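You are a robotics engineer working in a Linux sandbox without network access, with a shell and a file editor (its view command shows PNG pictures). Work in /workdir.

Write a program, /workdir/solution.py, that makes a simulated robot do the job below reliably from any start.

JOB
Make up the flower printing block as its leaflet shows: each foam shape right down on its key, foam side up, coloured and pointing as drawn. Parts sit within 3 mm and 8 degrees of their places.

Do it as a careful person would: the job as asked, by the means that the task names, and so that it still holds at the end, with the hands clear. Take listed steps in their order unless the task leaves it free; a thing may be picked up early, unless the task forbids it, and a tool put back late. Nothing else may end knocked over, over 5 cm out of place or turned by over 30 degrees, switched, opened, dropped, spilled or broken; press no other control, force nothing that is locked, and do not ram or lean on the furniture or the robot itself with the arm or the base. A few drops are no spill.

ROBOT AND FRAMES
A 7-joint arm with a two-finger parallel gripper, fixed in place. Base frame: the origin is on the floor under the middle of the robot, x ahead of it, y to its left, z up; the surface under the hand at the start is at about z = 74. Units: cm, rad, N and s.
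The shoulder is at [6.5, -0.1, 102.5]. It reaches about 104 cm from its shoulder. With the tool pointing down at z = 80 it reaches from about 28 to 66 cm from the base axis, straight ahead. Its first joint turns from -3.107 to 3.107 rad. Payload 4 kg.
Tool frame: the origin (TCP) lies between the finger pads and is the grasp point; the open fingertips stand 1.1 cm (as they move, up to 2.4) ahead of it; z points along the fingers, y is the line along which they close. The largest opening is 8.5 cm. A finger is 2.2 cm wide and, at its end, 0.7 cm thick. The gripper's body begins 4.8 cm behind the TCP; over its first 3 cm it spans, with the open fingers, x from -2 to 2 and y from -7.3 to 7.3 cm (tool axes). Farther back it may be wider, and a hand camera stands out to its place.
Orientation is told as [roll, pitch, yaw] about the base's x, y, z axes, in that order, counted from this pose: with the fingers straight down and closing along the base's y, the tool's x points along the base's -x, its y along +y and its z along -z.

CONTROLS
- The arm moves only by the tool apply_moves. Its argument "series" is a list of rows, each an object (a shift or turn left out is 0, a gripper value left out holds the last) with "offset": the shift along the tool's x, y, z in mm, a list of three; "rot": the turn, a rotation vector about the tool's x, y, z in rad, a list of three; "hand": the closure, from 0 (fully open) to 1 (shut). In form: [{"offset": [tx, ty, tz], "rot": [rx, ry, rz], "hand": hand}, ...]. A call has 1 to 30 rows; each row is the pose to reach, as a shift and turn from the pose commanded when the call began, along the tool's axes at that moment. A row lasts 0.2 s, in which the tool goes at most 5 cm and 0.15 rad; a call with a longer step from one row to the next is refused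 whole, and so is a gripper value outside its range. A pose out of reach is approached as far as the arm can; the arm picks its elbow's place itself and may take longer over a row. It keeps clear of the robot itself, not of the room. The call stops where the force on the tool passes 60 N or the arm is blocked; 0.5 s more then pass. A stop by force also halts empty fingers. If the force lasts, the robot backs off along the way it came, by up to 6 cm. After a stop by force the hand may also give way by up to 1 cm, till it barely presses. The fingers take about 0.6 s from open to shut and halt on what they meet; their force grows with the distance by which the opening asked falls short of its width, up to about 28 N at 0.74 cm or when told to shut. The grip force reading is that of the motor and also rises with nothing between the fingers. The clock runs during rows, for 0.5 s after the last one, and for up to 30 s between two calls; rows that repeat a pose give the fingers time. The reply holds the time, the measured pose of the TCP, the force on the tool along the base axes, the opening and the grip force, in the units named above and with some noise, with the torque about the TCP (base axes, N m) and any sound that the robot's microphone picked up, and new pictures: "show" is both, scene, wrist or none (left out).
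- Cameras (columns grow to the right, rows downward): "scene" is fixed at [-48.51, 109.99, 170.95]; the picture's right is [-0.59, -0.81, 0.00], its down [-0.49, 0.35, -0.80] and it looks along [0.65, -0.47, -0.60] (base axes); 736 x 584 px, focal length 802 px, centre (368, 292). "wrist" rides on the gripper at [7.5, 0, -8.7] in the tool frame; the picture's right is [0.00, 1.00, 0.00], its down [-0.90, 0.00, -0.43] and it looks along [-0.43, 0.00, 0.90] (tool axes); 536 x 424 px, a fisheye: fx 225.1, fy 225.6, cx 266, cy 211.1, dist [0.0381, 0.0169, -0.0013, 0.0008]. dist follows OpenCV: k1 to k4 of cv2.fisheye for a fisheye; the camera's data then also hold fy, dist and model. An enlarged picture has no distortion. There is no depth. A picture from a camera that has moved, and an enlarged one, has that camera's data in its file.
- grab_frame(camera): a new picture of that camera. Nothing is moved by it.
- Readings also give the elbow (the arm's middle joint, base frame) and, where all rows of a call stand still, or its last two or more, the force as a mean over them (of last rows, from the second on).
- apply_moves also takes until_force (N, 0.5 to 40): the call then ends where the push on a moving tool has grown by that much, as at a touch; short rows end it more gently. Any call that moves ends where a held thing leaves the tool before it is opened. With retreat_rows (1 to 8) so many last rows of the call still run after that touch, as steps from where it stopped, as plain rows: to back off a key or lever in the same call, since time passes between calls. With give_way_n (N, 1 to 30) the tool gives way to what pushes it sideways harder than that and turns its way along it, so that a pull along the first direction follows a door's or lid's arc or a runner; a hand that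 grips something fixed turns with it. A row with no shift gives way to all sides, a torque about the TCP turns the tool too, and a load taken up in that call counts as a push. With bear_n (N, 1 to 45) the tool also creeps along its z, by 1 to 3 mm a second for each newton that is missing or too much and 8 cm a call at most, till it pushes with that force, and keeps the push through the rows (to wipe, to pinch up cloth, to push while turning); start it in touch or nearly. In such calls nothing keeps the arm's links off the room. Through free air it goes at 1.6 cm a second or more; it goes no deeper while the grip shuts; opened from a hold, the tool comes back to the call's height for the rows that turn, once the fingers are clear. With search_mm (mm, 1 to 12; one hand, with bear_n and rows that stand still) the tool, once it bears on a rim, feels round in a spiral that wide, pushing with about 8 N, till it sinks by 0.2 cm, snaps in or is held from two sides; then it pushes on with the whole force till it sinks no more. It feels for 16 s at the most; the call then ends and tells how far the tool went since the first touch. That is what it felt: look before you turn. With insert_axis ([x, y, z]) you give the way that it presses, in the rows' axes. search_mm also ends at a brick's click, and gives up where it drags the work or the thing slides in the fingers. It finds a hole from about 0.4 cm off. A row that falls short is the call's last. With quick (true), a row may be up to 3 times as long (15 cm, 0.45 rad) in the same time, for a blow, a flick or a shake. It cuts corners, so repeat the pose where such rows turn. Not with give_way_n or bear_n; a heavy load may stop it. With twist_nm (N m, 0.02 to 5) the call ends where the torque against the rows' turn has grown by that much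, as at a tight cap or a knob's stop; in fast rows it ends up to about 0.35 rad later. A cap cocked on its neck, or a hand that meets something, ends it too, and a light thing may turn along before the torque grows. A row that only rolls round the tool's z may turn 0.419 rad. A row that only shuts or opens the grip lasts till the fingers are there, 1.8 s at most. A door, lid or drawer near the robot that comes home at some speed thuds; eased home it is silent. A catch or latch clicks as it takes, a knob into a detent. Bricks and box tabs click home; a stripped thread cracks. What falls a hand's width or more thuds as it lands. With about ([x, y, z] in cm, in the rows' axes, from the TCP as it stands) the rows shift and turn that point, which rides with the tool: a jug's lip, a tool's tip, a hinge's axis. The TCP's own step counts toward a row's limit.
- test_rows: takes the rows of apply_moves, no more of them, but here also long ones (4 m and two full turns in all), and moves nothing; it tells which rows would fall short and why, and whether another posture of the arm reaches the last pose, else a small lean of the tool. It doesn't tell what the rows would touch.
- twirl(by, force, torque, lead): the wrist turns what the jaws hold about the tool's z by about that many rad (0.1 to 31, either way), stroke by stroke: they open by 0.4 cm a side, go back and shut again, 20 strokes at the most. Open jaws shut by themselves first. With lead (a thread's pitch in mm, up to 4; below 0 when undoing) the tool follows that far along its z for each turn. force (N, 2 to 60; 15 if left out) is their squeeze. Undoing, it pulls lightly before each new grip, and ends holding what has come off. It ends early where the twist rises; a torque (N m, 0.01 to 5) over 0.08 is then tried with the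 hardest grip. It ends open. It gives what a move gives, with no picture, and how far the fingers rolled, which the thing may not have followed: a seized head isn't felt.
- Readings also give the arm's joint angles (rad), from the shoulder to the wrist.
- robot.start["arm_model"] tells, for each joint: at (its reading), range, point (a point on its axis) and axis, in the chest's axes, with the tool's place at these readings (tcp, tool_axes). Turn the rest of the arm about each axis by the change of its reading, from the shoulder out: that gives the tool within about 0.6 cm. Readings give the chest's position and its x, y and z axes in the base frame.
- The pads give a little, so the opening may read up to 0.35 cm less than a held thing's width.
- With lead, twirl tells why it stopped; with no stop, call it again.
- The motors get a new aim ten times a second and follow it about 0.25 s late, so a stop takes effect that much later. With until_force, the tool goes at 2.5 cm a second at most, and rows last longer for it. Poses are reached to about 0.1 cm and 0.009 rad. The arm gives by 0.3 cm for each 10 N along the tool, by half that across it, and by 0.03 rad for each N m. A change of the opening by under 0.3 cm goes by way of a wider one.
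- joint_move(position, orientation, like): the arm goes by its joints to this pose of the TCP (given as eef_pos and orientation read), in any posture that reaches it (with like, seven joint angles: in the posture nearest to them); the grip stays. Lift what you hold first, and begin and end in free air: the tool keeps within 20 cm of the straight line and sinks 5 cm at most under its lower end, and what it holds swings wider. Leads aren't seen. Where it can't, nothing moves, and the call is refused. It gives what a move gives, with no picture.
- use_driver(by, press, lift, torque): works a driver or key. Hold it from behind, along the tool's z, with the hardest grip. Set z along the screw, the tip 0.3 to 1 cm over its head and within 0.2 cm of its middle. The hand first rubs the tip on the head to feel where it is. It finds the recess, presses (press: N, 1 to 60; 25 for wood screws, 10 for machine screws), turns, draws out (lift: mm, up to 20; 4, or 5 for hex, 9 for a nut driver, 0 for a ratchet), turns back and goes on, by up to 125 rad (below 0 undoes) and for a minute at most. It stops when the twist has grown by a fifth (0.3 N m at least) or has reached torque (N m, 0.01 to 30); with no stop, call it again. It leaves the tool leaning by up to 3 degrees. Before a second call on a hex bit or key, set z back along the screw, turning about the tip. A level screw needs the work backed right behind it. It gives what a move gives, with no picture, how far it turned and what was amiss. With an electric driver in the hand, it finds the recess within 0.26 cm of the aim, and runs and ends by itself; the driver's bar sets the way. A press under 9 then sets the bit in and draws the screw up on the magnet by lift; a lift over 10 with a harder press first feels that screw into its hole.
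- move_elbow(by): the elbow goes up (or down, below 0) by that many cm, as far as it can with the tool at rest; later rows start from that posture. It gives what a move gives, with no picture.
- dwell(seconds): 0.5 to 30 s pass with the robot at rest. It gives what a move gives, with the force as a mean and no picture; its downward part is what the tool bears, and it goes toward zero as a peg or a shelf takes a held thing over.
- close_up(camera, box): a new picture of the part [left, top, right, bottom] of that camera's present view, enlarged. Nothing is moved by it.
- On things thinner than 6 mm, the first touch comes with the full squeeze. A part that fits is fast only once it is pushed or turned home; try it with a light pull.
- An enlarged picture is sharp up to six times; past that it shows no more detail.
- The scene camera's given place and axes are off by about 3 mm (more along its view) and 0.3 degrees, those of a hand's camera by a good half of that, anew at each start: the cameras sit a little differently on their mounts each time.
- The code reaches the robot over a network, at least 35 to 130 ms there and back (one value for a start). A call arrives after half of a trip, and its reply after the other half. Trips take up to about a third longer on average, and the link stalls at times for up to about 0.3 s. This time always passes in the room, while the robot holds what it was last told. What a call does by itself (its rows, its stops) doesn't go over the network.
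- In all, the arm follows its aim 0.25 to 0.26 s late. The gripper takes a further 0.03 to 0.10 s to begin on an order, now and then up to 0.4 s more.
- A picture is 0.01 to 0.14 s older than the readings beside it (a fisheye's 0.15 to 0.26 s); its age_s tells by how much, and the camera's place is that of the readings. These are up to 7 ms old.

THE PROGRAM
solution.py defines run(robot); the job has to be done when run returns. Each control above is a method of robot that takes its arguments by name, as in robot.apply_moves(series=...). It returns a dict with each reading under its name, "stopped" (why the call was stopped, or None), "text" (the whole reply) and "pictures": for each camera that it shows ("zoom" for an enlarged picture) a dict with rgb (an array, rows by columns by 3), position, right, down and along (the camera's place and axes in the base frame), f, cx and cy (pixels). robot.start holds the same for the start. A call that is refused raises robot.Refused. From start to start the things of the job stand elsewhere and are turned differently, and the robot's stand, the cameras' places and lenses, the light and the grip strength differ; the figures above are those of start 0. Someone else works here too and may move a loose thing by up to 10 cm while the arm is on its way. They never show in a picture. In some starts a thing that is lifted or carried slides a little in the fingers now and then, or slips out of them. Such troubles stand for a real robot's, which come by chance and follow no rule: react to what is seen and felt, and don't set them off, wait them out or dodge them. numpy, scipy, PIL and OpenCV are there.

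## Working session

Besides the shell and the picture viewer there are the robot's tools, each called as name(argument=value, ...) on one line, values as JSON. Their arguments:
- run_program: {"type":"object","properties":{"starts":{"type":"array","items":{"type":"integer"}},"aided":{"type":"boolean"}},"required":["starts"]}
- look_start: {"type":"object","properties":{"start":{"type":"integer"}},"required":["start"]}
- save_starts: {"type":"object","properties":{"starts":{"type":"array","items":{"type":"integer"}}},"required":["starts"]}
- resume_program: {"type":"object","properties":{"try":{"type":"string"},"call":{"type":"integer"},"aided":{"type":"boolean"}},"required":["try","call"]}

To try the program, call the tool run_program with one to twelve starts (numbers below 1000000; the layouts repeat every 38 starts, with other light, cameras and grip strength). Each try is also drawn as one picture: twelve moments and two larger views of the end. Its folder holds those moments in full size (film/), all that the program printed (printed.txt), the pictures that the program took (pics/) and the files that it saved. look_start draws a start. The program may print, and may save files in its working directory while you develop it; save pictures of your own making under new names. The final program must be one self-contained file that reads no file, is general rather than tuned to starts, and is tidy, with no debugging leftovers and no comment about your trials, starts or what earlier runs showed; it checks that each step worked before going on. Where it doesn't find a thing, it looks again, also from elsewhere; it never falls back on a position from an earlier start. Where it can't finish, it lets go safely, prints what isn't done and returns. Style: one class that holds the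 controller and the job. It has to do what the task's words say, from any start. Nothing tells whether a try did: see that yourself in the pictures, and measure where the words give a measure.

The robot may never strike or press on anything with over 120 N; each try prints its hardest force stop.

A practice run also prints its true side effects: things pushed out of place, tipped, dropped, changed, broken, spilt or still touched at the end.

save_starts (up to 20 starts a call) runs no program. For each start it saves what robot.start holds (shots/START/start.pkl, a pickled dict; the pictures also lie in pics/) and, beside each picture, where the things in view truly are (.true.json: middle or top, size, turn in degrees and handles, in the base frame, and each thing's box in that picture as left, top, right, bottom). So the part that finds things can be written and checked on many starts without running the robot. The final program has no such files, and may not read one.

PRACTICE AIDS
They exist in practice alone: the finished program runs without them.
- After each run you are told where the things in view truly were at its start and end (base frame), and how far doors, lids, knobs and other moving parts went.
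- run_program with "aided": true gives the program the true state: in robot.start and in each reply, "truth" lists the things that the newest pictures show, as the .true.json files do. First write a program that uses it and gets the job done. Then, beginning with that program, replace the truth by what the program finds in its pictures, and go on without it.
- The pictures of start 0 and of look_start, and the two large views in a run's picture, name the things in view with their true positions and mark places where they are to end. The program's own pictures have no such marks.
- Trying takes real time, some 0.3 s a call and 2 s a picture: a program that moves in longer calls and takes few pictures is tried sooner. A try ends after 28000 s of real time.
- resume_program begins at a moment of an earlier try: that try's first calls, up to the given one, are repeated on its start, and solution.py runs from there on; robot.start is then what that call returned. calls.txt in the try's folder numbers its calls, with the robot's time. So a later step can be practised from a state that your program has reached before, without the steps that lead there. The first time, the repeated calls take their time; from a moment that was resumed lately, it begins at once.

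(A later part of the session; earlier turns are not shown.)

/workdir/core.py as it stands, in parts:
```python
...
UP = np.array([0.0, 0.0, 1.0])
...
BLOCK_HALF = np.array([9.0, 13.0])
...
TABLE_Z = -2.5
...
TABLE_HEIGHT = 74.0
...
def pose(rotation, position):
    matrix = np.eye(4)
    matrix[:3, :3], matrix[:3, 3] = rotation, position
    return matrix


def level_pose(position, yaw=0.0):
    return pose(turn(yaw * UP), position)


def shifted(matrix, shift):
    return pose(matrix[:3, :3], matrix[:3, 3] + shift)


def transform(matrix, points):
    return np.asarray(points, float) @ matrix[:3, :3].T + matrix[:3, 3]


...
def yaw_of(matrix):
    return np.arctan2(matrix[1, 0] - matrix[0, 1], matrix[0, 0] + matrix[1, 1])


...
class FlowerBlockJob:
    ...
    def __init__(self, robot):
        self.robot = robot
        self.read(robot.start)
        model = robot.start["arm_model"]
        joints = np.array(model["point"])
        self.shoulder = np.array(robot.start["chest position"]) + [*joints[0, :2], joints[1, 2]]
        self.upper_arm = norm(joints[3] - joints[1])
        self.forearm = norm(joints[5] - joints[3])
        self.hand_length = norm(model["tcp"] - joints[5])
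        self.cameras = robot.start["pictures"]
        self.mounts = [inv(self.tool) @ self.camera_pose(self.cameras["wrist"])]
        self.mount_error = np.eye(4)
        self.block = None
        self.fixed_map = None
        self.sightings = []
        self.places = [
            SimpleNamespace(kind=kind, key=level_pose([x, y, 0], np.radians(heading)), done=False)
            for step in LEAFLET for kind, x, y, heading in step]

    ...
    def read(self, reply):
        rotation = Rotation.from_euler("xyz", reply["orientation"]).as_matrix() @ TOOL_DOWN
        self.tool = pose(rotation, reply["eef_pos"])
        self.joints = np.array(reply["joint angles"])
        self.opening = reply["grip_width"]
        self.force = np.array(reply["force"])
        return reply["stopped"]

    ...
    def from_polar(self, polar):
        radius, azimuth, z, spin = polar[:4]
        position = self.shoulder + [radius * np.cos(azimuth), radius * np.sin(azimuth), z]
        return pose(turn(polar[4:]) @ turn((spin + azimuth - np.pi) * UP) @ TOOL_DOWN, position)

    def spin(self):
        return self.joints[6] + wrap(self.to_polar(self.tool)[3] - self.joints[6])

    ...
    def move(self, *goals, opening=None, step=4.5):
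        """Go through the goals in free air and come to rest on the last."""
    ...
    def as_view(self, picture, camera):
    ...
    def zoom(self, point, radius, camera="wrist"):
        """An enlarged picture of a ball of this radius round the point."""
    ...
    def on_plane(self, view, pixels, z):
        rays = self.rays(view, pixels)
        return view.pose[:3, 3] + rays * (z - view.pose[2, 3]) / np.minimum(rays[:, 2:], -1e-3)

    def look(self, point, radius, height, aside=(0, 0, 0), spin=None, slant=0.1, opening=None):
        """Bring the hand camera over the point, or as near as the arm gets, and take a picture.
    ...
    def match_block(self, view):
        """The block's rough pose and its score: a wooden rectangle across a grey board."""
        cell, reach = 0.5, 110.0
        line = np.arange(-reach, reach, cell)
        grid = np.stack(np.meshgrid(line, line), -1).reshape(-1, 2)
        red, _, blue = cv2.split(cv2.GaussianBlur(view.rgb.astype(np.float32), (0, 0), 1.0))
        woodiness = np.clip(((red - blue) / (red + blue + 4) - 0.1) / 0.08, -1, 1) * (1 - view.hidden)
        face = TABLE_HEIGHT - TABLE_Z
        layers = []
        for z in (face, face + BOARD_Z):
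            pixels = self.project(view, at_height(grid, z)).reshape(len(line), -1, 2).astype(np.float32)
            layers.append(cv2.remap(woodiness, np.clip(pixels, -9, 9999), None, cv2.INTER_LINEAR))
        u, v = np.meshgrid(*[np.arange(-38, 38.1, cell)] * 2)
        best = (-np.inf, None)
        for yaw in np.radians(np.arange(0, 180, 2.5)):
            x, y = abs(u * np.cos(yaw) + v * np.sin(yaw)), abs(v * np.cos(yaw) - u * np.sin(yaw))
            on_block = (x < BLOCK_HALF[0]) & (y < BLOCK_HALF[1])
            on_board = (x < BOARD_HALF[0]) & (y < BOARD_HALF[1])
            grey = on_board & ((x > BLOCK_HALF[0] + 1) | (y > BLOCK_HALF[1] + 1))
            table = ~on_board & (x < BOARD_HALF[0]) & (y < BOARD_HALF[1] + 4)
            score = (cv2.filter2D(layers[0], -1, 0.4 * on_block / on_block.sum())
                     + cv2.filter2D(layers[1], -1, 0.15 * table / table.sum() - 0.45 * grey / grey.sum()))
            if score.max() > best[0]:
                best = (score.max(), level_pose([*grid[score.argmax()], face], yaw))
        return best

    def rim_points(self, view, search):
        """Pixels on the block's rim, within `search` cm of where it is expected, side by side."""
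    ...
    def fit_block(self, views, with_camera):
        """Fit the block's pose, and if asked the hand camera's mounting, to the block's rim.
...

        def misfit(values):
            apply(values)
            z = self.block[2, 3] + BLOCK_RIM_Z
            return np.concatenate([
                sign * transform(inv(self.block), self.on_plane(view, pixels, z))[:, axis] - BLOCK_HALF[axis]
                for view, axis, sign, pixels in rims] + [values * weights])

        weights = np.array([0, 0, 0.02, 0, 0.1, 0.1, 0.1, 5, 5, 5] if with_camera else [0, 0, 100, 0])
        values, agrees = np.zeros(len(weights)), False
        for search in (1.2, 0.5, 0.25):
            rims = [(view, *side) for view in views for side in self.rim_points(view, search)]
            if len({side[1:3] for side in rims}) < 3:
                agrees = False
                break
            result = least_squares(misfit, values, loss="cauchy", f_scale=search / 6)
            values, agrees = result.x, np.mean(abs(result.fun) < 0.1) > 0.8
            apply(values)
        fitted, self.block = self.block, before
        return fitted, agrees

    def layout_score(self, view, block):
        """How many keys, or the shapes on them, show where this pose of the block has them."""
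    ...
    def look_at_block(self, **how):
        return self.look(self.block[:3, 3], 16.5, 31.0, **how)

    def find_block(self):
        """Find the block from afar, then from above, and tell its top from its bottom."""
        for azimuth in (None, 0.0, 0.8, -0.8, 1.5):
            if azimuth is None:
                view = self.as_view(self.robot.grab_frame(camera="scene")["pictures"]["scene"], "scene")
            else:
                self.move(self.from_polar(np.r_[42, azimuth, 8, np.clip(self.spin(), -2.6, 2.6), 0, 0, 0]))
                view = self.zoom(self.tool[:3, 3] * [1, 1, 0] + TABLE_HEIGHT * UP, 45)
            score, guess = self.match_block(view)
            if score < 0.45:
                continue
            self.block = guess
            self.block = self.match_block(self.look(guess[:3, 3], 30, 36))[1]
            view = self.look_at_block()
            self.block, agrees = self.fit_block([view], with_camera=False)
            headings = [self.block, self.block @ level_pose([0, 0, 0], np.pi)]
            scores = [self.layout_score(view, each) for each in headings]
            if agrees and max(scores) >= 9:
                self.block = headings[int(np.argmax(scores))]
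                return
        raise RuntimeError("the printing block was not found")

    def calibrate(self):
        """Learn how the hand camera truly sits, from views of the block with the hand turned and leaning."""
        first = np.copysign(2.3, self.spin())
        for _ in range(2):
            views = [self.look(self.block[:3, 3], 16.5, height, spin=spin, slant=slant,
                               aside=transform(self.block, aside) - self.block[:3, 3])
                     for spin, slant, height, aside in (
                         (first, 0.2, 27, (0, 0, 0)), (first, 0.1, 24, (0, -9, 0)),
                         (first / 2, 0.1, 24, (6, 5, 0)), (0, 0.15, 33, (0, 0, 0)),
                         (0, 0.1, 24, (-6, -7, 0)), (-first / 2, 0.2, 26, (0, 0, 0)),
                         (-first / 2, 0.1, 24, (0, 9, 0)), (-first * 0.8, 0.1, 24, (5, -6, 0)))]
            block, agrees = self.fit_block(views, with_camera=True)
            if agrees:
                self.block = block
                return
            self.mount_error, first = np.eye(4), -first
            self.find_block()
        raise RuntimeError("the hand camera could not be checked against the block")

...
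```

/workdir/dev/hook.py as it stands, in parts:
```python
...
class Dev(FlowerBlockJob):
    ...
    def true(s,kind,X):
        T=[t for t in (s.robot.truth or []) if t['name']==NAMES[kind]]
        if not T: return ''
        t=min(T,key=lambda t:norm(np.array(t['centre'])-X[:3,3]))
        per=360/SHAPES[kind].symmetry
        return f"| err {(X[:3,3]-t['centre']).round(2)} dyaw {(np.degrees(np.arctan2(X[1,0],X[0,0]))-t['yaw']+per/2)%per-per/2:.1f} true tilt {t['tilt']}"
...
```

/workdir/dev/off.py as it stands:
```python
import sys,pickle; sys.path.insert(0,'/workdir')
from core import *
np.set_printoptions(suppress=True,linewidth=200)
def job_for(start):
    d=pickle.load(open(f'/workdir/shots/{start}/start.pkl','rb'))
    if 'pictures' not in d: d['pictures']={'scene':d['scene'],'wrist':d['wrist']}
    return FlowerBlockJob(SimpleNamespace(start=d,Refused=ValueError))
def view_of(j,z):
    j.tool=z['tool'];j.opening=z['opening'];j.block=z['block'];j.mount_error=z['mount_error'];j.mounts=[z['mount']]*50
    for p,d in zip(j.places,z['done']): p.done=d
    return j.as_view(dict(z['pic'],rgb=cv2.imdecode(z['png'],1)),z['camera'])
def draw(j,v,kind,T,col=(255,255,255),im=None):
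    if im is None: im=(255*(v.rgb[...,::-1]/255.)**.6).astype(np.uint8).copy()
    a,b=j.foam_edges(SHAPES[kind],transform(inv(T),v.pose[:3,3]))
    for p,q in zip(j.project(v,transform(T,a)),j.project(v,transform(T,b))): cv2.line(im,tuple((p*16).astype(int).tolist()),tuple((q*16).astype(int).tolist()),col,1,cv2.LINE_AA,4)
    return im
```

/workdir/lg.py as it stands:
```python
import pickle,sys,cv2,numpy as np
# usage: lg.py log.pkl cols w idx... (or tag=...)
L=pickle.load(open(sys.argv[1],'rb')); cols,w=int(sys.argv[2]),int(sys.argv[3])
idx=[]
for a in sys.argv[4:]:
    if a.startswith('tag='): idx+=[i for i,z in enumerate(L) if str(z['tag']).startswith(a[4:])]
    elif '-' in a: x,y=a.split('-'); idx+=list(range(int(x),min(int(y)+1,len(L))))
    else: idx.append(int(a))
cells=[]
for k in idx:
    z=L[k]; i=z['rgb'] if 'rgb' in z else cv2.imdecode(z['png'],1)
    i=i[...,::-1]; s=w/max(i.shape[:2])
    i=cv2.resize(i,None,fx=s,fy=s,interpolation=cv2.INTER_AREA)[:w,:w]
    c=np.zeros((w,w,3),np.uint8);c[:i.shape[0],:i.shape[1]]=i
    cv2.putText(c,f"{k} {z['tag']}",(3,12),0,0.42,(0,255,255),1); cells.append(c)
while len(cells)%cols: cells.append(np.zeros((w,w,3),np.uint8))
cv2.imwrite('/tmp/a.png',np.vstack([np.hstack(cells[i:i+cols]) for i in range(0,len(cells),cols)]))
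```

```bash
cd /workdir && sed -i 's/        self.fixed_map = None/        self.held = None/' core.py && cat core.py dev/hook.py > solution.py && python -c "import ast;ast.parse(open('solution.py').read())" && python - <<'EOF'
import json
for i in range(28):
    T=json.load(open(f'shots/{i}/pics/000_scene.true.json'))['things']
    import math
    print(i,len(T),[(t['name'][:8],t['tilt']) for t in T if t.get('tilt',0)>3],[ (t['name'][:8],round(math.hypot(*t['centre'][:2]))) for t in T if 'yaw' in t and t.get('size',[9])[0]<6 and not 33<math.hypot(*t['centre'][:2])<74])
EOF
```

```text
0 16 [('purple p', 26), ('purple p', 25), ('purple p', 23), ('raindrop', 24)] [('pink pet', 74), ('raindrop', 75)]
1 14 [('flower c', 20), ('pink pet', 13), ('raindrop', 90)] []
2 15 [('purple p', 38), ('raindrop', 90), ('raindrop', 21)] [('purple p', 76), ('pink pet', 81), ('purple p', 80), ('raindrop', 75)]
3 15 [('leaf sha', 14), ('raindrop', 31)] [('pink pet', 80)]
4 15 [('flower s', 20)] [('pink pet', 75)]
5 16 [('purple p', 37), ('purple p', 28)] [('flower c', 79), ('purple p', 75)]
6 14 [('pink pet', 16), ('leaf sha', 36)] [('pink pet', 77), ('leaf sha', 74), ('raindrop', 78)]
7 16 [('raindrop', 90)] [('pink pet', 31), ('purple p', 30)]
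8 14 [('purple p', 23), ('flower s', 90)] []
9 14 [('pink pet', 17), ('flower s', 15)] [('pink pet', 31)]
10 15 [('pink pet', 32)] [('flower s', 74)]
11 15 [] [('flower c', 33)]
12 14 [] [('flower s', 76)]
13 16 [('purple p', 14), ('raindrop', 90)] [('pink pet', 79), ('pink pet', 77), ('flower s', 77)]
14 15 [('pink pet', 17), ('pink pet', 16), ('raindrop', 90)] [('leaf sha', 31)]
15 14 [('pink pet', 35), ('flower s', 90), ('leaf sha', 17), ('raindrop', 30)] [('pink pet', 75), ('pink pet', 75), ('raindrop', 74)]
16 16 [('pink pet', 31), ('purple p', 23)] [('purple p', 75)]
17 14 [('flower s', 90), ('raindrop', 28), ('raindrop', 23)] [('pink pet', 30)]
18 16 [('pink pet', 16), ('pink pet', 90)] [('pink pet', 78)]
19 16 [('purple p', 17), ('leaf sha', 15), ('raindrop', 33)] [('flower s', 29), ('raindrop', 76)]
20 16 [('purple p', 18), ('pink pet', 21), ('purple p', 14)] []
21 15 [] [('pink pet', 30), ('purple p', 75)]
22 16 [('flower s', 90), ('raindrop', 18)] []
23 16 [('flower c', 26), ('flower s', 10), ('raindrop', 90)] [('purple p', 30), ('purple p', 32), ('flower s', 29)]
24 16 [('raindrop', 20)] [('raindrop', 75)]
25 14 [('leaf sha', 27)] []
26 16 [('pink pet', 18), ('purple p', 90), ('raindrop', 20)] []
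27 15 [('purple p', 18), ('flower s', 11), ('raindrop', 90)] [('flower c', 74)]
```

run_program(starts=[11], aided=true)

```text
start 11: the program crashed; ended at 49 s after 31 calls; force stops 0; side effects: none; picture: runs/008_start11/film.png
truly, at the start (base frame, cm): flower centre middle [19.8, 26.0, 74.6], turned -21.0 degrees; pink petal middle [59.5, 26.4, 75.5], turned -122.0 degrees; purple petal middle [2.1, 45.4, 74.6], turned 95.0 degrees; pink petal middle [28.9, 64.8, 75.5], turned 99.0 degrees; purple petal middle [36.4, 21.3, 75.5], turned -56.0 degrees; pink petal middle [20.8, 66.1, 75.5], turned -116.0 degrees; purple petal middle [39.5, 10.0, 74.6], turned 159.0 degrees; flower stem middle [47.9, 16.8, 75.5], turned -47.0 degrees; leaf shape middle [21.8, 42.4, 75.5], turned -118.0 degrees; leaf shape middle [53.5, 21.9, 75.5], turned 20.0 degrees; pot shape middle [44.2, 24.4, 75.5], turned -40.0 degrees; raindrop shape middle [12.8, 49.1, 75.5], turned -18.0 degrees; raindrop shape middle [57.2, 41.7, 74.6], turned 126.0 degrees; printing block middle [35.7, 38.5, 76.0], turned -45.0 degrees; work board middle [35.7, 38.5, 74.8], turned -45.0 degrees
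truly, at the end (base frame, cm): flower centre middle [19.8, 26.0, 74.6], turned -21.0 degrees; pink petal middle [59.5, 26.4, 75.5], turned -122.0 degrees; purple petal middle [2.1, 45.4, 74.6], turned 95.0 degrees; pink petal middle [28.9, 64.8, 75.5], turned 99.0 degrees; purple petal middle [36.4, 21.3, 75.5], turned -56.0 degrees; pink petal middle [20.8, 66.1, 75.5], turned -116.0 degrees; purple petal middle [39.5, 10.0, 74.6], turned 159.0 degrees; flower stem middle [47.9, 16.8, 75.5], turned -47.0 degrees; leaf shape middle [21.8, 42.4, 75.5], turned -118.0 degrees; leaf shape middle [53.5, 21.9, 75.5], turned 20.0 degrees; pot shape middle [44.2, 24.4, 75.5], turned -40.0 degrees; raindrop shape middle [12.8, 49.1, 75.5], turned -18.0 degrees; raindrop shape middle [57.2, 41.7, 74.6], turned 126.0 degrees; printing block middle [35.7, 38.5, 76.0], turned -45.0 degrees; work board middle [35.7, 38.5, 74.8], turned -45.0 degrees; yellow t-shirt middle [62.5, 8.2, 77.2], its own corners (two of the hem, then the upper outer ends) [[58.7, 7.5, 74.1], [60.1, 6.1, 74.3], [70.0, 2.9, 74.1], [53.6, 8.0, 74.6]], the middle of its top edge [68.0, 18.5, 74.4], 21% lying open
[49s c31] END
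Traceback (most recent call last):
  File "solution.py", line 1235, in run
    try: job.run()
         ~~~~~~~^^
  File "solution.py", line 1156, in run
    self.find_block()
    ~~~~~~~~~~~~~~~^^
  File "solution.py", line 503, in find_block
    raise RuntimeError("the printing block was not found")
RuntimeError: the printing block was not found
```

```bash
cd /workdir && python lg.py runs/008_start11/log.pkl 4 330 0-11
```

```text
(no output)
```

View /tmp/a.png

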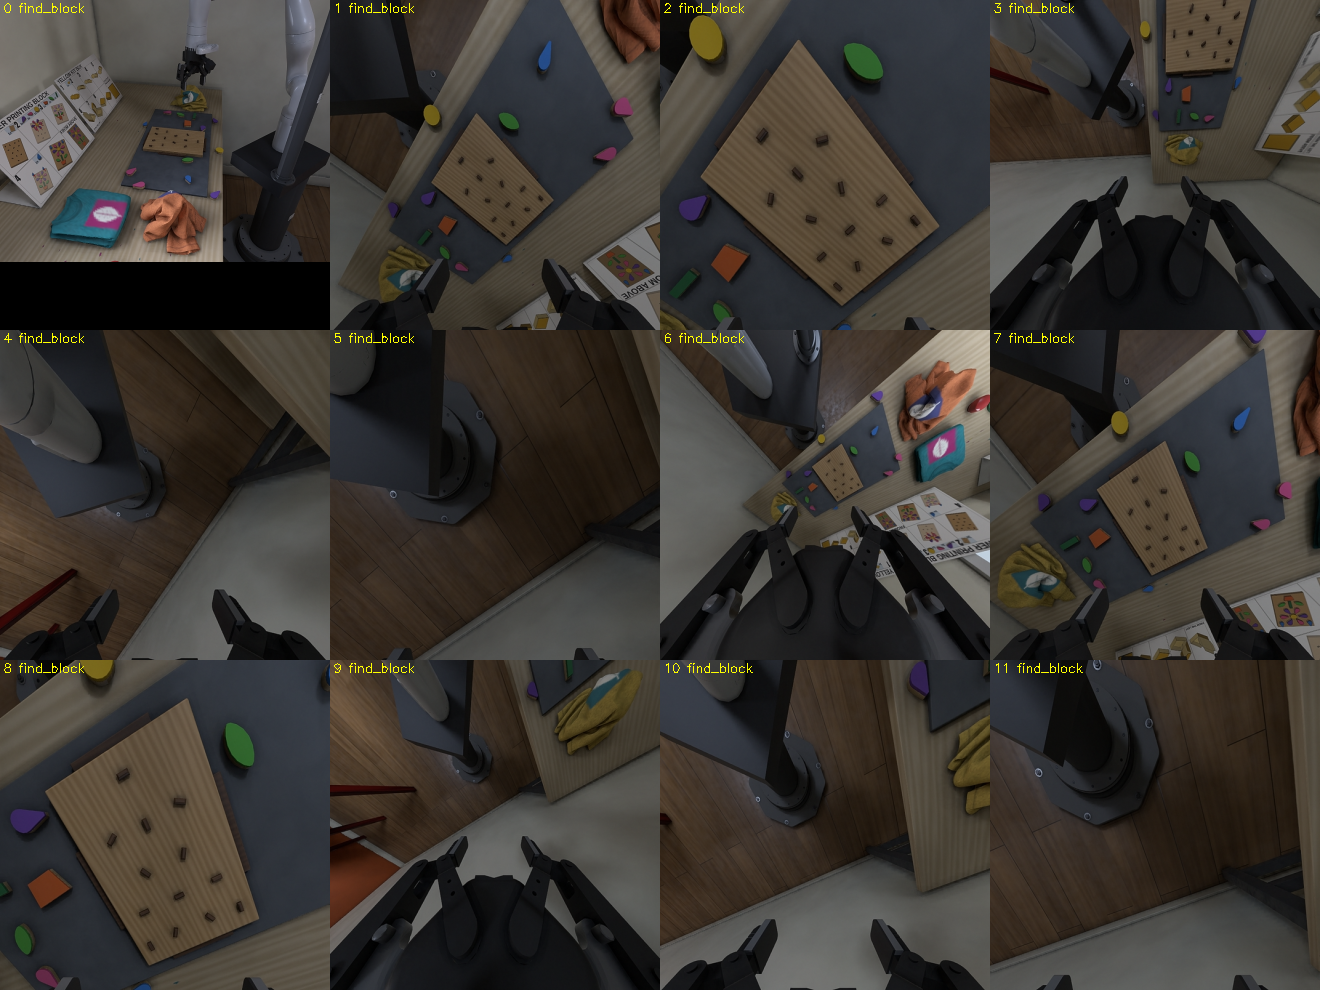

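```bash
cd /workdir/dev && cat > t2.py <<'EOF'
from off import *
L=pickle.load(open('/workdir/runs/008_start11/log.pkl','rb'))
j=job_for(11)
for k in (1,3,4,6,7,9):
    v=view_of(j,L[k]); s,B=j.match_block(v); print(k,round(s,2),B[:3,3],np.degrees(yaw_of(B)))
for k in (2,8):
    v=view_of(j,L[k]); print(j.block[:3,3],np.degrees(yaw_of(j.block)), transform(inv(j.block),v.pose[:3,3]))
    for s in (1.2,.5,.25): print([(a,b,len(p)) for a,b,p in j.rim_points(v,s)])
    B,ok=j.fit_block([v],False); print(B[:3,3],np.degrees(yaw_of(B)),ok,[j.layout_score(v,B@level_pose([0,0,0],a)) for a in (0,np.pi)])
    j.block=B
    for a,b,p in j.rim_points(v,.25): print(a,b,(b*transform(inv(B),j.on_plane(v,p,76.35))[:,a]-BLOCK_HALF[a])[::4].round(2))
EOF
python t2.py
```

```text
1 0.81 [35.5 38.5 76.5] 135.0
3 0.67 [ 19.5 -21.   76.5] 125.00000000000001
4 0.66 [ 25.5 -16.   76.5] 145.0
6 0.8 [35.5 38.  76.5] 135.0
7 0.8 [35.5 38.5 76.5] 135.0
9 0.64 [ 34.  -22.   76.5] 147.5
[35.5 38.5 76.5] 135.0 [ 2.20617316  2.16374675 31.06      ]
[(0, 1, 40), (0, -1, 40), (1, 1, 40), (1, -1, 40)]
[(0, 1, 40), (0, -1, 40), (1, 1, 40), (1, -1, 40)]
[(0, 1, 40), (0, -1, 40), (1, 1, 40), (1, -1, 40)]
[35.5845706  38.37531885 76.49991704] 134.9810341539901 False [np.int64(6), np.int64(13)]
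0 1 [-0.03 -0.03 -0.01 -0.03 -0.03 -0.03 -0.01 -0.01 -0.01 -0.03]
0 -1 [-0.11 -0.09 -0.11 -0.09 -0.09 -0.09 -0.07 -0.09 -0.07 -0.07]
1 1 [-0.11 -0.11 -0.11 -0.13 -0.11 -0.11 -0.13 -0.13 -0.13 -0.13]
1 -1 [-0.01 -0.01 -0.01 -0.01 -0.01 -0.01 -0.01 -0.01 -0.01 -0.01]
[35.5 38.5 76.5] 135.0 [ 1.37178716  2.72943218 31.12      ]
[(0, 1, 40), (0, -1, 40), (1, 1, 40), (1, -1, 40)]
[(0, 1, 40), (0, -1, 40), (1, 1, 40), (1, -1, 40)]
[(0, 1, 40), (0, -1, 40), (1, 1, 40), (1, -1, 40)]
[35.60085109 38.35292999 76.49992056] 135.0265716319348 False [np.int64(6), np.int64(13)]
0 1 [-0.11 -0.11 -0.11 -0.09 -0.09 -0.09 -0.09 -0.07 -0.09 -0.07]
0 -1 [-0.03 -0.01 -0.01 -0.03 -0.03 -0.01 -0.01 -0.01 -0.01 -0.01]
1 1 [-0.13 -0.13 -0.13 -0.13 -0.13 -0.13 -0.15 -0.15 -0.13 -0.15]
1 -1 [-0.03 -0.01 -0.01 -0.01 -0.01 -0.01 -0.01 -0.01 -0.01 -0.01]
```

```bash
cd /workdir && python - <<'EOF'
s=open('core.py').read()
s=s.replace("if with_camera else [0, 0, 100, 0])","if with_camera else [0, 0, 0.3, 0])")
s=s.replace("""        fitted, self.block = self.block, before
        return fitted, agrees""","""        fitted, self.block = self.block, before
        return shifted(fitted, (not with_camera) * (self.face_height - fitted[2, 3]) * UP), agrees""")
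s=s.replace("""        face = TABLE_HEIGHT - TABLE_Z
        layers""","""        face = self.face_height
        layers""")
s=s.replace("""        self.block = None
        self.held""","""        self.block = None
        self.face_height = TABLE_HEIGHT - TABLE_Z
        self.held""")
s=s.replace("""                self.block = block
                return
            self.mount_error""","""                self.block, self.face_height = block, block[2, 3]
                return
            self.mount_error""")
old=s[s.index("    def find_block(self):"):s.index("    def calibrate(self):")]
new='''    def block_guesses(self):
        """Where the block may be: as the fixed camera has it, then as the hand's sees it from on high."""
        picture = self.robot.grab_frame(camera="scene")["pictures"]["scene"]
        guesses = [self.match_block(self.as_view(picture, "scene"))]
        if guesses[0][0] > 0.65:
            yield guesses[0][1]
        for azimuth in (1.4, 0.7, 0.0, -0.7):
            self.move(shifted(self.tool, max(0, self.shoulder[2] - self.tool[2, 3]) * UP),
                      self.from_polar(np.r_[42, azimuth, 8, np.clip(self.spin(), -2.6, 2.6), 0, 0, 0]))
            guesses.append(self.match_block(self.zoom(self.tool[:3, 3] * [1, 1, 0] + TABLE_HEIGHT * UP, 45)))
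        for _, guess in sorted(guesses, key=lambda each: -each[0])[:2]:
            yield guess

    def find_block(self):
        """Find the block from afar, then from above, and tell its top from its bottom."""
        for guess in self.block_guesses():
            self.block = guess
            self.block = self.match_block(self.look(guess[:3, 3], 30, 36))[1]
            view = self.look_at_block()
            self.block, agrees = self.fit_block([view], with_camera=False)
            headings = [self.block, self.block @ level_pose([0, 0, 0], np.pi)]
            scores = [self.layout_score(view, each) for each in headings]
            if agrees and max(scores) >= 9:
                self.block = headings[int(np.argmax(scores))]
                return
        raise RuntimeError("the printing block was not found")

'''
s=s.replace(old,new)
open('core.py','w').write(s)
EOF
cd dev && python t2.py | tail -14; cd .. ; cat core.py dev/hook.py > solution.py
```

```text
[35.61750987 38.43436477 76.5       ] 135.00245956549358 True [np.int64(6), np.int64(13)]
0 1 [-0.05 -0.05 -0.05 -0.05 -0.05 -0.05 -0.05 -0.03 -0.03 -0.03]
0 -1 [-0.07 -0.07 -0.07 -0.07 -0.07 -0.07 -0.05 -0.07 -0.07 -0.05]
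1 1 [-0.05 -0.05 -0.05 -0.05 -0.05 -0.05 -0.07 -0.05 -0.07 -0.07]
1 -1 [-0.09 -0.09 -0.07 -0.07 -0.07 -0.07 -0.09 -0.09 -0.07 -0.07]
[35.5 38.5 76.5] 135.0 [ 1.37178716  2.72943218 31.12      ]
[(0, 1, 40), (0, -1, 40), (1, 1, 40), (1, -1, 40)]
[(0, 1, 40), (0, -1, 40), (1, 1, 40), (1, -1, 40)]
[(0, 1, 40), (0, -1, 40), (1, 1, 40), (1, -1, 40)]
[35.68308477 38.37340564 76.5       ] 134.9891984242421 True [np.int64(6), np.int64(13)]
0 1 [-0.05 -0.05 -0.05 -0.05 -0.05 -0.05 -0.05 -0.05 -0.03 -0.05]
0 -1 [-0.07 -0.07 -0.07 -0.07 -0.07 -0.07 -0.05 -0.07 -0.05 -0.05]
1 1 [-0.05 -0.05 -0.07 -0.05 -0.05 -0.07 -0.07 -0.07 -0.07 -0.07]
1 -1 [-0.09 -0.09 -0.07 -0.09 -0.09 -0.09 -0.09 -0.09 -0.09 -0.09]
```

run_program(starts=[11], aided=true)

```text
start 11: the program ran to its end; ended at 1171 s after 864 calls; force stops 0; side effects: none; picture: runs/009_start11/film.png
truly, at the start (base frame, cm): flower centre middle [19.8, 26.0, 74.6], turned -21.0 degrees; pink petal middle [59.5, 26.4, 75.5], turned -122.0 degrees; purple petal middle [2.1, 45.4, 74.6], turned 95.0 degrees; pink petal middle [28.9, 64.8, 75.5], turned 99.0 degrees; purple petal middle [36.4, 21.3, 75.5], turned -56.0 degrees; pink petal middle [20.8, 66.1, 75.5], turned -116.0 degrees; purple petal middle [39.5, 10.0, 74.6], turned 159.0 degrees; flower stem middle [47.9, 16.8, 75.5], turned -47.0 degrees; leaf shape middle [21.8, 42.4, 75.5], turned -118.0 degrees; leaf shape middle [53.5, 21.9, 75.5], turned 20.0 degrees; pot shape middle [44.2, 24.4, 75.5], turned -40.0 degrees; raindrop shape middle [12.8, 49.1, 75.5], turned -18.0 degrees; raindrop shape middle [57.2, 41.7, 74.6], turned 126.0 degrees; printing block middle [35.7, 38.5, 76.0], turned -45.0 degrees; work board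 middle [35.7, 38.5, 74.8], turned -45.0 degrees
truly, at the end (base frame, cm): flower centre middle [39.0, 41.6, 77.1], turned 135.0 degrees; pink petal middle [42.4, 38.2, 77.1], turned -45.0 degrees; purple petal middle [37.8, 37.0, 77.1], turned -105.0 degrees; pink petal middle [40.2, 46.2, 77.1], turned 75.0 degrees; purple petal middle [35.6, 44.9, 77.1], turned 135.0 degrees; pink petal middle [34.4, 40.3, 77.1], turned -165.0 degrees; purple petal middle [43.6, 42.8, 77.1], turned 15.0 degrees; flower stem middle [32.2, 34.8, 77.1], turned -136.0 degrees; leaf shape middle [28.6, 37.8, 77.1], turned -75.0 degrees; leaf shape middle [35.2, 31.3, 77.1], turned -15.0 degrees; pot shape middle [28.3, 30.9, 77.1], turned -45.0 degrees; raindrop shape middle [38.0, 50.5, 77.1], turned -135.0 degrees; raindrop shape middle [47.9, 40.6, 77.1], turned -135.0 degrees; printing block middle [35.6, 38.2, 76.0], turned -45.0 degrees; work board middle [35.5, 38.3, 74.8], turned -45.0 degrees
ue tilt 0
[1083s c801]   hold kept [-0.03, 0.07, 0.0, -0.0, 0.5, -0.1] free [-0.13, 0.06, 0.16, 0.5, 0.2, 0.5] [0.02  0.011] pic 215 | err [-0.02 -0.12 -0.07] dyaw 1.4 true tilt 1
[1086s c803]   press gap 0.40 dxy [ 0.01 -0.06] F [-0.3 -0.7  0.5]
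   search: stopped in row 3: it sank and bears again, or is held from two sides; the commanded pose is now the measured one
[1097s c804]   search gap -0.01 dxy [-0.03 -0.38] F [0.8 0.6 0.6]
[1099s c805]   home gap -0.02 dxy [-0.02 -0.37] F [-0.7 -0.5  0. ]
[1106s c811]   check raindrop [ 0.33  -0.063  0.006  0.097]
[1108s c813]   block change True [ 0.05 -0.14] -0.55
[1116s c819] inspect raindrop [ 7.  10.3  0.6] tilt 3 flat False match 0.97 pic 219 | err [-0.04 -0.04 -0.03] dyaw 0.5 true tilt 0
[1116s c819]   plan n22 cost 2.58 w 2.17 open 3.6 direct False lean 3 cpu 0.1
[1120s c822]   confirm tilt 2 flat False match 0.97 | err [-0.04 -0.05 -0.02] dyaw 0.6 true tilt 0
[1125s c827]   hold kept [-0.02, 0.05, 0.0, -0.0, 0.3, 0.3] free [-0.1, 0.05, 0.13, -1.5, -0.4, 0.4] [0.03  0.026] pic 223 | err [-0.08 -0.05 -0.02] dyaw 0.2 true tilt 1
[1134s c833]   set down, lean 1
[1140s c839] inspect raindrop [15.5  7.5 -0.9] tilt 0 flat True match 0.96 pic 224 | err [-0.07 -0.02  0.02] dyaw -0.1 true tilt 0
[1150s c848]   hold kept [-0.04, 0.04, 0.0, 0.0, 0.3, 0.2] free [-0.12, 0.04, 0.13, 0.0, -0.8, -0.1] [0.009 0.006] pic 228 | err [-0.07 -0.03 -0.03] dyaw -0.2 true tilt 0
[1155s c850]   press gap -0.00 dxy [ 0.   -0.02] F [ 1.1 -0.4  0.7]
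[1157s c851]   home gap -0.02 dxy [ 0.01 -0.01] F [ 0.3 -1.2  0. ]
[1163s c857]   check raindrop [ 0.076 -0.027  0.     0.09 ]
[1170s c863]   check centre [ 0.094 -0.038  0.     0.009]
[1170s c863]   check purple petal [ 0.026 -0.089  0.003  0.108]
[1170s c863]   check purple petal [0.117 0.04  0.007 0.136]
[1170s c863]   check purple petal [ 0.095 -0.039  0.021  0.191]
[1170s c863]   check pink petal [ 0.083 -0.005  0.006  0.022]
[1170s c863]   check pink petal [0.065 0.019 0.007 0.083]
[1170s c863]   check pink petal [ 0.076 -0.056  0.011  0.108]
[1170s c863]   check pot [ 0.102 -0.305  0.006  0.086]
[1170s c863]   check leaf [ 0.09  -0.111  0.015  0.103]
[1170s c863]   check leaf [ 0.07  -0.15   0.031  0.152]
[1170s c863]   check stem [ 0.139 -0.294  0.02   0.143]
[1170s c863]   check raindrop [ 0.106 -0.087  0.01   0.223]
[1170s c863]   check raindrop [ 0.123 -0.075  0.     0.145]
[True, False, False, False, True, True, False, True, False, False, False, False, False]
[1171s c864] END
```

```bash
cd /workdir && cut -c1-190 runs/009_start11/printed.txt | head -120
```

```text
[5s c5] coarse [35.62 38.43 76.5 ] -45.0
[28s c21] block [35.707 38.518 76.468] -44.73 mount [ 0.108  0.104 -0.092] [-0.0003  0.0015 -0.0043]
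[43s c33] survey () cent [-3, -20] 0.2; cent [34, 0] 1.7; cent [36, -10] 2.6; leaf [24, 1] 0.6; leaf [-12, -7] 0.7; pink [26, 8] 0.3; pink [-24, 14] 0.4; pink [-30, 9] 0.7; pot [16, -4] 0.3;
[46s c35] inspect centre [ -2.5 -20.1  -1.8] tilt 0 flat True match 0.99 pic 17 | err [0.   0.02 0.02] dyaw 0.1 true tilt 0
[56s c44]   hold kept [0.02, 0.04, 0.0, -0.1, 0.5, -0.4] free [-0.04, 0.05, 0.08, -1.2, 0.3, -0.5] [0.013 0.008] pic 19 | err [-0.06 -0.04  0.02] dyaw 0.8 true tilt 1
[59s c46]   press gap 0.59 dxy [-0.05 -0.02] F [-0.8  0.4  0. ]
[63s c48]   press gap 0.62 dxy [0.1  0.03] F [0.4 0.2 0. ]
[66s c50]   press gap 0.62 dxy [-0.08  0.04] F [0.  0.4 0.3]
[70s c52]   press gap 0.62 dxy [-0.01  0.  ] F [ 0.2 -0.2  0.9]
[74s c54]   press gap 0.61 dxy [0.06 0.  ] F [0.5 0.3 1.3]
[77s c56]   press gap 0.64 dxy [-0.02  0.01] F [1.1 0.1 0. ]
[81s c58]   press gap 0.65 dxy [0.09 0.02] F [-1.2 -0.2  0.2]
[84s c60]   press gap 0.62 dxy [-0.08 -0.02] F [-0.5 -1.5  0.3]
[88s c62]   press gap 0.62 dxy [0.01 0.02] F [-0.2 -0.8 -0.8]
[92s c64]   press gap 0.04 dxy [0.03 0.01] F [0.3 1.1 0.8]
[94s c65]   home gap 0.03 dxy [0.04 0.02] F [-0.8 -2.9  9.3]
[101s c71]   check centre [ 0.121 -0.151  0.     0.019]
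[106s c75] inspect purple petal [ 22.9 -17.6  -1.9] tilt 0 flat True match 0.98 pic 23 | err [ 0.07 -0.08  0.02] dyaw 0.1 true tilt 0
[106s c75]   plan n17 cost 4.06 w 4.26 open 5.7 direct False lean 0 cpu 1.2
[116s c83]   hold kept [-0.06, 0.04, 0.0, -0.1, 0.4, -0.7] free [-0.12, 0.06, 0.1, 0.0, 0.6, -0.9] [0.013 0.005] pic 25 | err [-0.02 -0.1  -0.04] dyaw 0.7 true tilt 0
[124s c89]   set down, lean 0
[126s c91] inspect purple petal [15.4  4.9 -0.9] tilt 0 flat True match 0.98 pic 26 | err [ 0.04 -0.05  0.02] dyaw -0.0 true tilt 0
[142s c101]   hold kept [-0.08, 0.09, 0.0, -0.0, 0.5, -1.0] free [-0.21, 0.07, 0.21, 1.1, -0.7, -0.2] [0.016 0.006] pic 28 | err [ 0.03  0.1  -0.03] dyaw 1.7 true tilt 0
[146s c103]   press gap 0.02 dxy [0.05 0.1 ] F [-0.9 -1.1  5.3]
[148s c104]   home gap 0.02 dxy [0.   0.09] F [ 0.5 -0.1  1.6]
[156s c110]   check purple petal [ 0.03  -0.059  0.024  0.072]
[166s c118] inspect purple petal [ 12.6 -11.7  -1. ] tilt 0 flat True match 0.97 pic 32 | err [0.06 0.02 0.02] dyaw 0.6 true tilt 0
[182s c128]   hold kept [-0.01, 0.07, 0.0, -0.0, 0.6, -1.0] free [-0.1, 0.06, 0.16, 0.9, 0.5, -0.3] [0.019 0.006] pic 36 | err [-0.   -0.04  0.06] dyaw 1.1 true tilt 0
[186s c130]   press gap 0.47 dxy [-0.02  0.04] F [ 0.8 -0.9  0.8]
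   search: stopped in row 3: it sank and bears again, or is held from two sides; the commanded pose is now the measured one
[194s c131]   search gap 0.03 dxy [-0.39 -0.09] F [ 1.7 -0.6  0.9]
[196s c132]   home gap 0.03 dxy [-0.38 -0.09] F [ 0.  -0.3  0. ]
[203s c138]   check purple petal [0.253 0.05  0.003 0.07 ]
[205s c140]   block change True [-0.11 -0.2 ] 0.36
[213s c146] inspect purple petal [-4.8  4.8  0.6] tilt 3 flat False match 0.97 pic 40 | err [-0.01 -0.07 -0.02] dyaw -0.0 true tilt 0
[213s c146]   plan n20 cost 2.21 w 2.56 open 4.0 direct False lean 2 cpu 0.1
[217s c149]   confirm tilt 3 flat False match 0.97 | err [-0.03 -0.06 -0.01] dyaw -0.1 true tilt 0
[223s c154]   hold kept [0.01, 0.03, -0.0, 0.0, -0.1, -1.9] free [-0.06, 0.02, 0.11, 0.9, -1.8, -2.2] [0.007 0.005] pic 44 | err [-0.07  0.07 -0.06] dyaw -0.4 true tilt 1
[231s c160]   set down, lean 2
[239s c166] inspect purple petal [-15.4   2.4  -1. ] tilt 0 flat True match 0.97 pic 45 | err [-0.03 -0.03  0.02] dyaw 0.4 true tilt 0
[250s c175]   hold kept [-0.12, 0.07, 0.0, 0.1, 0.1, 0.3] free [-0.19, 0.06, 0.11, 1.0, -1.0, 0.5] [0.01  0.007] pic 49 | err [-0.11  0.02 -0.04] dyaw 0.2 true tilt 1
[254s c177]   press gap -0.06 dxy [-0.07 -0.02] F [-2.1  0.8  2.3]
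[256s c178]   home gap -0.08 dxy [-0.07 -0.01] F [-1.5  1.7  0.9]
[264s c184]   check purple petal [0.084 0.048 0.001 0.071]
[275s c192] inspect purple petal [-28.7 -18.4  -1.9] tilt 0 flat True match 0.96 pic 53 | err [ 0.01 -0.04  0.02] dyaw -0.3 true tilt 0
[275s c192]   plan n17 cost 2.71 w 4.38 open 5.8 direct False lean 0 cpu 0.2
[284s c200]   hold kept [-0.11, 0.03, 0.0, -0.1, 0.4, -0.2] free [-0.13, 0.04, 0.04, -0.4, 1.3, -0.3] [0.009 0.005] pic 57 | err [-0.04 -0.05 -0.09] dyaw -0.2 true tilt 0
[293s c206]   set down, lean 0
[300s c212] inspect purple petal [-22.9   0.   -1. ] tilt 0 flat True match 0.98 pic 58 | err [ 0.02 -0.03  0.02] dyaw 0.4 true tilt 0
[318s c223]   hold kept [-0.08, 0.06, 0.0, -0.0, 0.6, 0.1] free [-0.18, 0.05, 0.16, 1.0, 0.8, -0.2] [0.024 0.008] pic 62 | err [-0.03  0.04 -0.05] dyaw -0.5 true tilt 1
[327s c229]   set down, lean 1
[334s c235] inspect purple petal [15.7  4.9 -0.9] tilt 0 flat True match 0.97 pic 63 | err [ 0.03 -0.    0.02] dyaw 0.3 true tilt 0
[345s c244]   hold kept [0.1, 0.06, 0.0, -0.0, 0.6, 0.6] free [-0.05, 0.04, 0.2, 0.9, -0.1, 0.3] [0.021 0.008] pic 67 | err [-0.06  0.06  0.  ] dyaw 0.2 true tilt 0
[350s c246]   press gap 0.09 dxy [-0.01  0.05] F [0.1 0.1 1.1]
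[351s c247]   home gap 0.06 dxy [-0.01  0.06] F [-0.6 -0.5  0.9]
[358s c253]   check purple petal [ 0.083 -0.019  0.003  0.116]
[367s c261] inspect purple petal [2.4 0.7 0.6] tilt 5 flat False match 0.97 pic 71 | err [ 0.02 -0.02 -0.07] dyaw -0.4 true tilt 0
[367s c261]   plan n24 cost 2.38 w 2.56 open 4.0 direct False lean 5 cpu 0.2
[370s c264]   confirm tilt 4 flat False match 0.97 | err [ 0.01 -0.01 -0.07] dyaw -0.2 true tilt 0
[376s c269]   hold kept [-0.06, 0.03, 0.0, -0.1, 0.3, 0.6] free [-0.15, 0.04, 0.11, -1.5, -0.7, 0.7] [0.012 0.008] pic 75 | err [-0.02  0.03 -0.14] dyaw 0.6 true tilt 1
[385s c275]   set down, lean 1
[391s c281] inspect purple petal [15.7  5.  -1. ] tilt 0 flat True match 0.98 pic 76 | err [-0.05  0.03  0.02] dyaw 0.6 true tilt 0
[402s c290]   hold kept [-0.1, 0.06, 0.0, -0.0, 0.7, -0.0] free [-0.19, 0.05, 0.14, 0.5, 0.6, -0.1] [0.019 0.008] pic 80 | err [-0.09  0.08 -0.05] dyaw -0.2 true tilt 0
[406s c292]   press gap -0.02 dxy [-0.01  0.06] F [-0.6  1.4  0.5]
[408s c293]   home gap -0.02 dxy [0.   0.06] F [-2.   1.8  1.1]
[415s c299]   check purple petal [0.075 0.    0.003 0.112]
[424s c307] inspect purple petal [2.5 0.7 0.6] tilt 5 flat False match 0.97 pic 84 | err [0.03 0.01 0.01] dyaw 0.3 true tilt 0
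[424s c307]   plan n27 cost 2.15 w 2.56 open 4.0 direct False lean 5 cpu 0.2
[427s c310]   confirm tilt 6 flat False match 0.97 | err [ 0.03  0.01 -0.  ] dyaw 0.1 true tilt 0
[433s c315]   hold kept [-0.07, 0.04, 0.0, -0.1, 0.4, -0.7] free [-0.21, 0.05, 0.19, -1.9, -1.0, -0.5] [0.016 0.009] pic 88 | err [ 0.    0.01 -0.03] dyaw 0.2 true tilt 1
[441s c321]   set down, lean 2
[448s c327] inspect purple petal [15.5  5.  -1. ] tilt 0 flat True match 0.98 pic 89 | err [-0.02  0.02  0.02] dyaw 0.8 true tilt 0
[459s c336]   hold kept [-0.08, 0.05, 0.0, -0.0, 0.7, 0.7] free [-0.18, 0.04, 0.15, 0.9, 0.8, 0.3] [0.022 0.009] pic 93 | err [-0.1   0.06 -0.01] dyaw 0.2 true tilt 0
[463s c338]   press gap -0.01 dxy [-0.06  0.03] F [-0.3  1.1  0. ]
[465s c339]   home gap -0.01 dxy [-0.06  0.04] F [0.4 1.5 0.4]
[472s c345]   check purple petal [ 0.053 -0.078  0.002  0.066]
[483s c353] inspect pink petal [25.5  8.1 -0.9] tilt 0 flat True match 0.97 pic 97 | err [-0.03 -0.02  0.02] dyaw -0.2 true tilt 0
Trying again: the pink petal is no longer where it was
[499s c366] inspect pink petal [16.6  5.3 -1. ] tilt 0 flat True match 0.96 pic 102 | err [-0.02 -0.01  0.02] dyaw 0.4 true tilt 0
[511s c375]   hold kept [-0.04, 0.05, 0.0, 0.0, 0.6, -0.3] free [-0.06, 0.05, 0.05, 0.2, 1.4, -0.1] [0.014 0.007] pic 106 | err [-0.04 -0.06 -0.01] dyaw 1.1 true tilt 0
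[515s c377]   press gap 0.01 dxy [-0.05  0.  ] F [-0.2  0.2  1. ]
[517s c378]   home gap -0.00 dxy [-0.06 -0.03] F [-2.7 -2.   9. ]
[524s c384]   check pink petal [ 0.034 -0.042  0.006  0.009]
[534s c392] inspect pink petal [-23.3  14.   -1. ] tilt 0 flat True match 0.98 pic 110 | err [-0.03 -0.01  0.02] dyaw 0.1 true tilt 0
[547s c401]   hold kept [-0.0, 0.07, 0.0, -0.0, 0.6, -0.4] free [-0.07, 0.05, 0.13, 1.2, 1.2, 0.2] [0.021 0.006] pic 114 | err [-0.    0.04  0.06] dyaw 1.0 true tilt 0
[550s c403]   press gap 0.49 dxy [0.06 0.05] F [ 0.  -0.7  0.1]
   search: stopped in row 3: it sank and bears again, or is held from two sides; the commanded pose is now the measured one
[562s c404]   search gap -0.03 dxy [ 0.02 -0.42] F [-1.  -0.6  0.6]
[564s c405]   home gap -0.03 dxy [ 0.02 -0.42] F [ 0.3 -0.2  0.3]
[570s c411]   check pink petal [ 0.388 -0.036  0.005  0.023]
[572s c413]   block change True [ 0.27 -0.28] -0.38
[579s c419] inspect pink petal [-2.4  9.   0.5] tilt 3 flat False match 0.98 pic 118 | err [ 0.07  0.03 -0.12] dyaw 0.4 true tilt 0
[579s c419]   plan n23 cost 2.37 w 2.56 open 4.0 direct False lean 3 cpu 0.1
[582s c422]   confirm tilt 1 flat False match 0.97 | err [ 0.04  0.04 -0.09] dyaw 0.6 true tilt 0
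[588s c427]   hold kept [0.04, 0.06, 0.0, -0.0, 0.6, 0.6] free [-0.01, 0.06, 0.08, -0.1, 0.8, 0.7] [0.011 0.004] pic 122 | err [-0.03  0.11 -0.07] dyaw 0.0 true tilt 1
[597s c433]   set down, lean 1
[599s c435] inspect pink petal [-15.5   5.   -0.9] tilt 0 flat True match 0.99 pic 123 | err [ 0.01 -0.06  0.02] dyaw 0.6 true tilt 0
[609s c444]   hold kept [-0.05, 0.05, 0.0, 0.0, 0.6, -0.1] free [-0.1, 0.05, 0.07, 0.9, 0.6, 0.0] [0.01  0.005] pic 125 | err [-0.11  0.1  -0.06] dyaw 0.4 true tilt 0
[614s c446]   press gap 0.00 dxy [0.03 0.09] F [-2.7  1.   4.1]
[616s c447]   home gap -0.03 dxy [0.03 0.08] F [-0.8 -1.2  0.6]
[622s c453]   check pink petal [0.065 0.022 0.002 0.064]
[628s c457] inspect pink petal [-30.1   9.2  -1. ] tilt 0 flat True match 0.99 pic 129 | err [ 0.02 -0.06  0.02] dyaw 0.1 true tilt 0
[640s c466]   hold kept [0.0, 0.01, 0.0, -0.2, -0.0, -1.0] free [-0.07, 0.02, 0.12, -2.4, -1.2, -1.1] [0.011 0.006] pic 131 | err [ 0.01 -0.04 -0.06] dyaw 0.2 true tilt 3
[644s c468]   press gap -0.03 dxy [-0.06  0.  ] F [-0.8  1.5  0.8]
[646s c469]   home gap -0.08 dxy [-0.05 -0.02] F [-0.3  0.9  1.2]
[654s c475]   check pink petal [0.037 0.036 0.002 0.074]
[658s c479] inspect pot [15.9 -3.9 -1. ] tilt 0 flat True match 0.99 pic 135 | err [0.03 0.01 0.02] dyaw 0.3 true tilt 0
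[667s c488]   hold kept [-0.1, 0.05, 0.0, -0.0, 0.4, -0.2] free [-0.12, 0.05, 0.04, -0.2, 0.1, -0.2] [0.005 0.005] pic 137 | err [-0.07 -0.03 -0.13] dyaw 0.5 true tilt 0
[672s c490]   press gap -0.07 dxy [-0.13  0.05] F [-0.1  2.2  3.6]
[673s c491]   home gap -0.06 dxy [-0.12  0.05] F [-0.4  0.7  0.3]
[680s c497]   check pot [ 0.037 -0.123  0.004  0.004]
[685s c501] inspect leaf [24.2  0.9 -1. ] tilt 0 flat True match 0.99 pic 141 | err [-0.02 -0.03  0.02] dyaw -0.5 true tilt 0
[698s c510]   hold kept [-0.03, 0.05, 0.0, -0.0, 0.2, -1.1] free [-0.14, 0.05, 0.16, -0.4, -1.6, -1.2] [0.009 0.005] pic 143 | err [-0.13 -0.01 -0.06] dyaw 0.6 true tilt 1
[702s c512]   press gap -0.05 dxy [-0.1   0.01] F [-0.2  0.8  0.4]
[704s c513]   home gap -0.05 dxy [-0.08 -0.  ] F [-0.2  1.7  0.7]
[710s c519]   check leaf [ 0.03  -0.045  0.004  0.049]
[715s c523] inspect leaf [-12.7  -6.9  -1. ] tilt 0 flat True match 0.98 pic 147 | err [-0.    0.03  0.02] dyaw -0.1 true tilt 0
[715s c523]   plan n30 cost 2.82 w 4.80 open 6.2 direct False lean 0 cpu 0.2
[723s c531]   hold kept [-0.06, -0.01, 0.0, 0.0, 0.3, -0.9] free [-0.18, 0.04, 0.2, -0.0, 0.7, 0.5] [0.028 0.007] pic 149 | err [-0.03  0.01 -0.04] dyaw 0.8 true tilt 0
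[731s c537]   set down, lean 1
```

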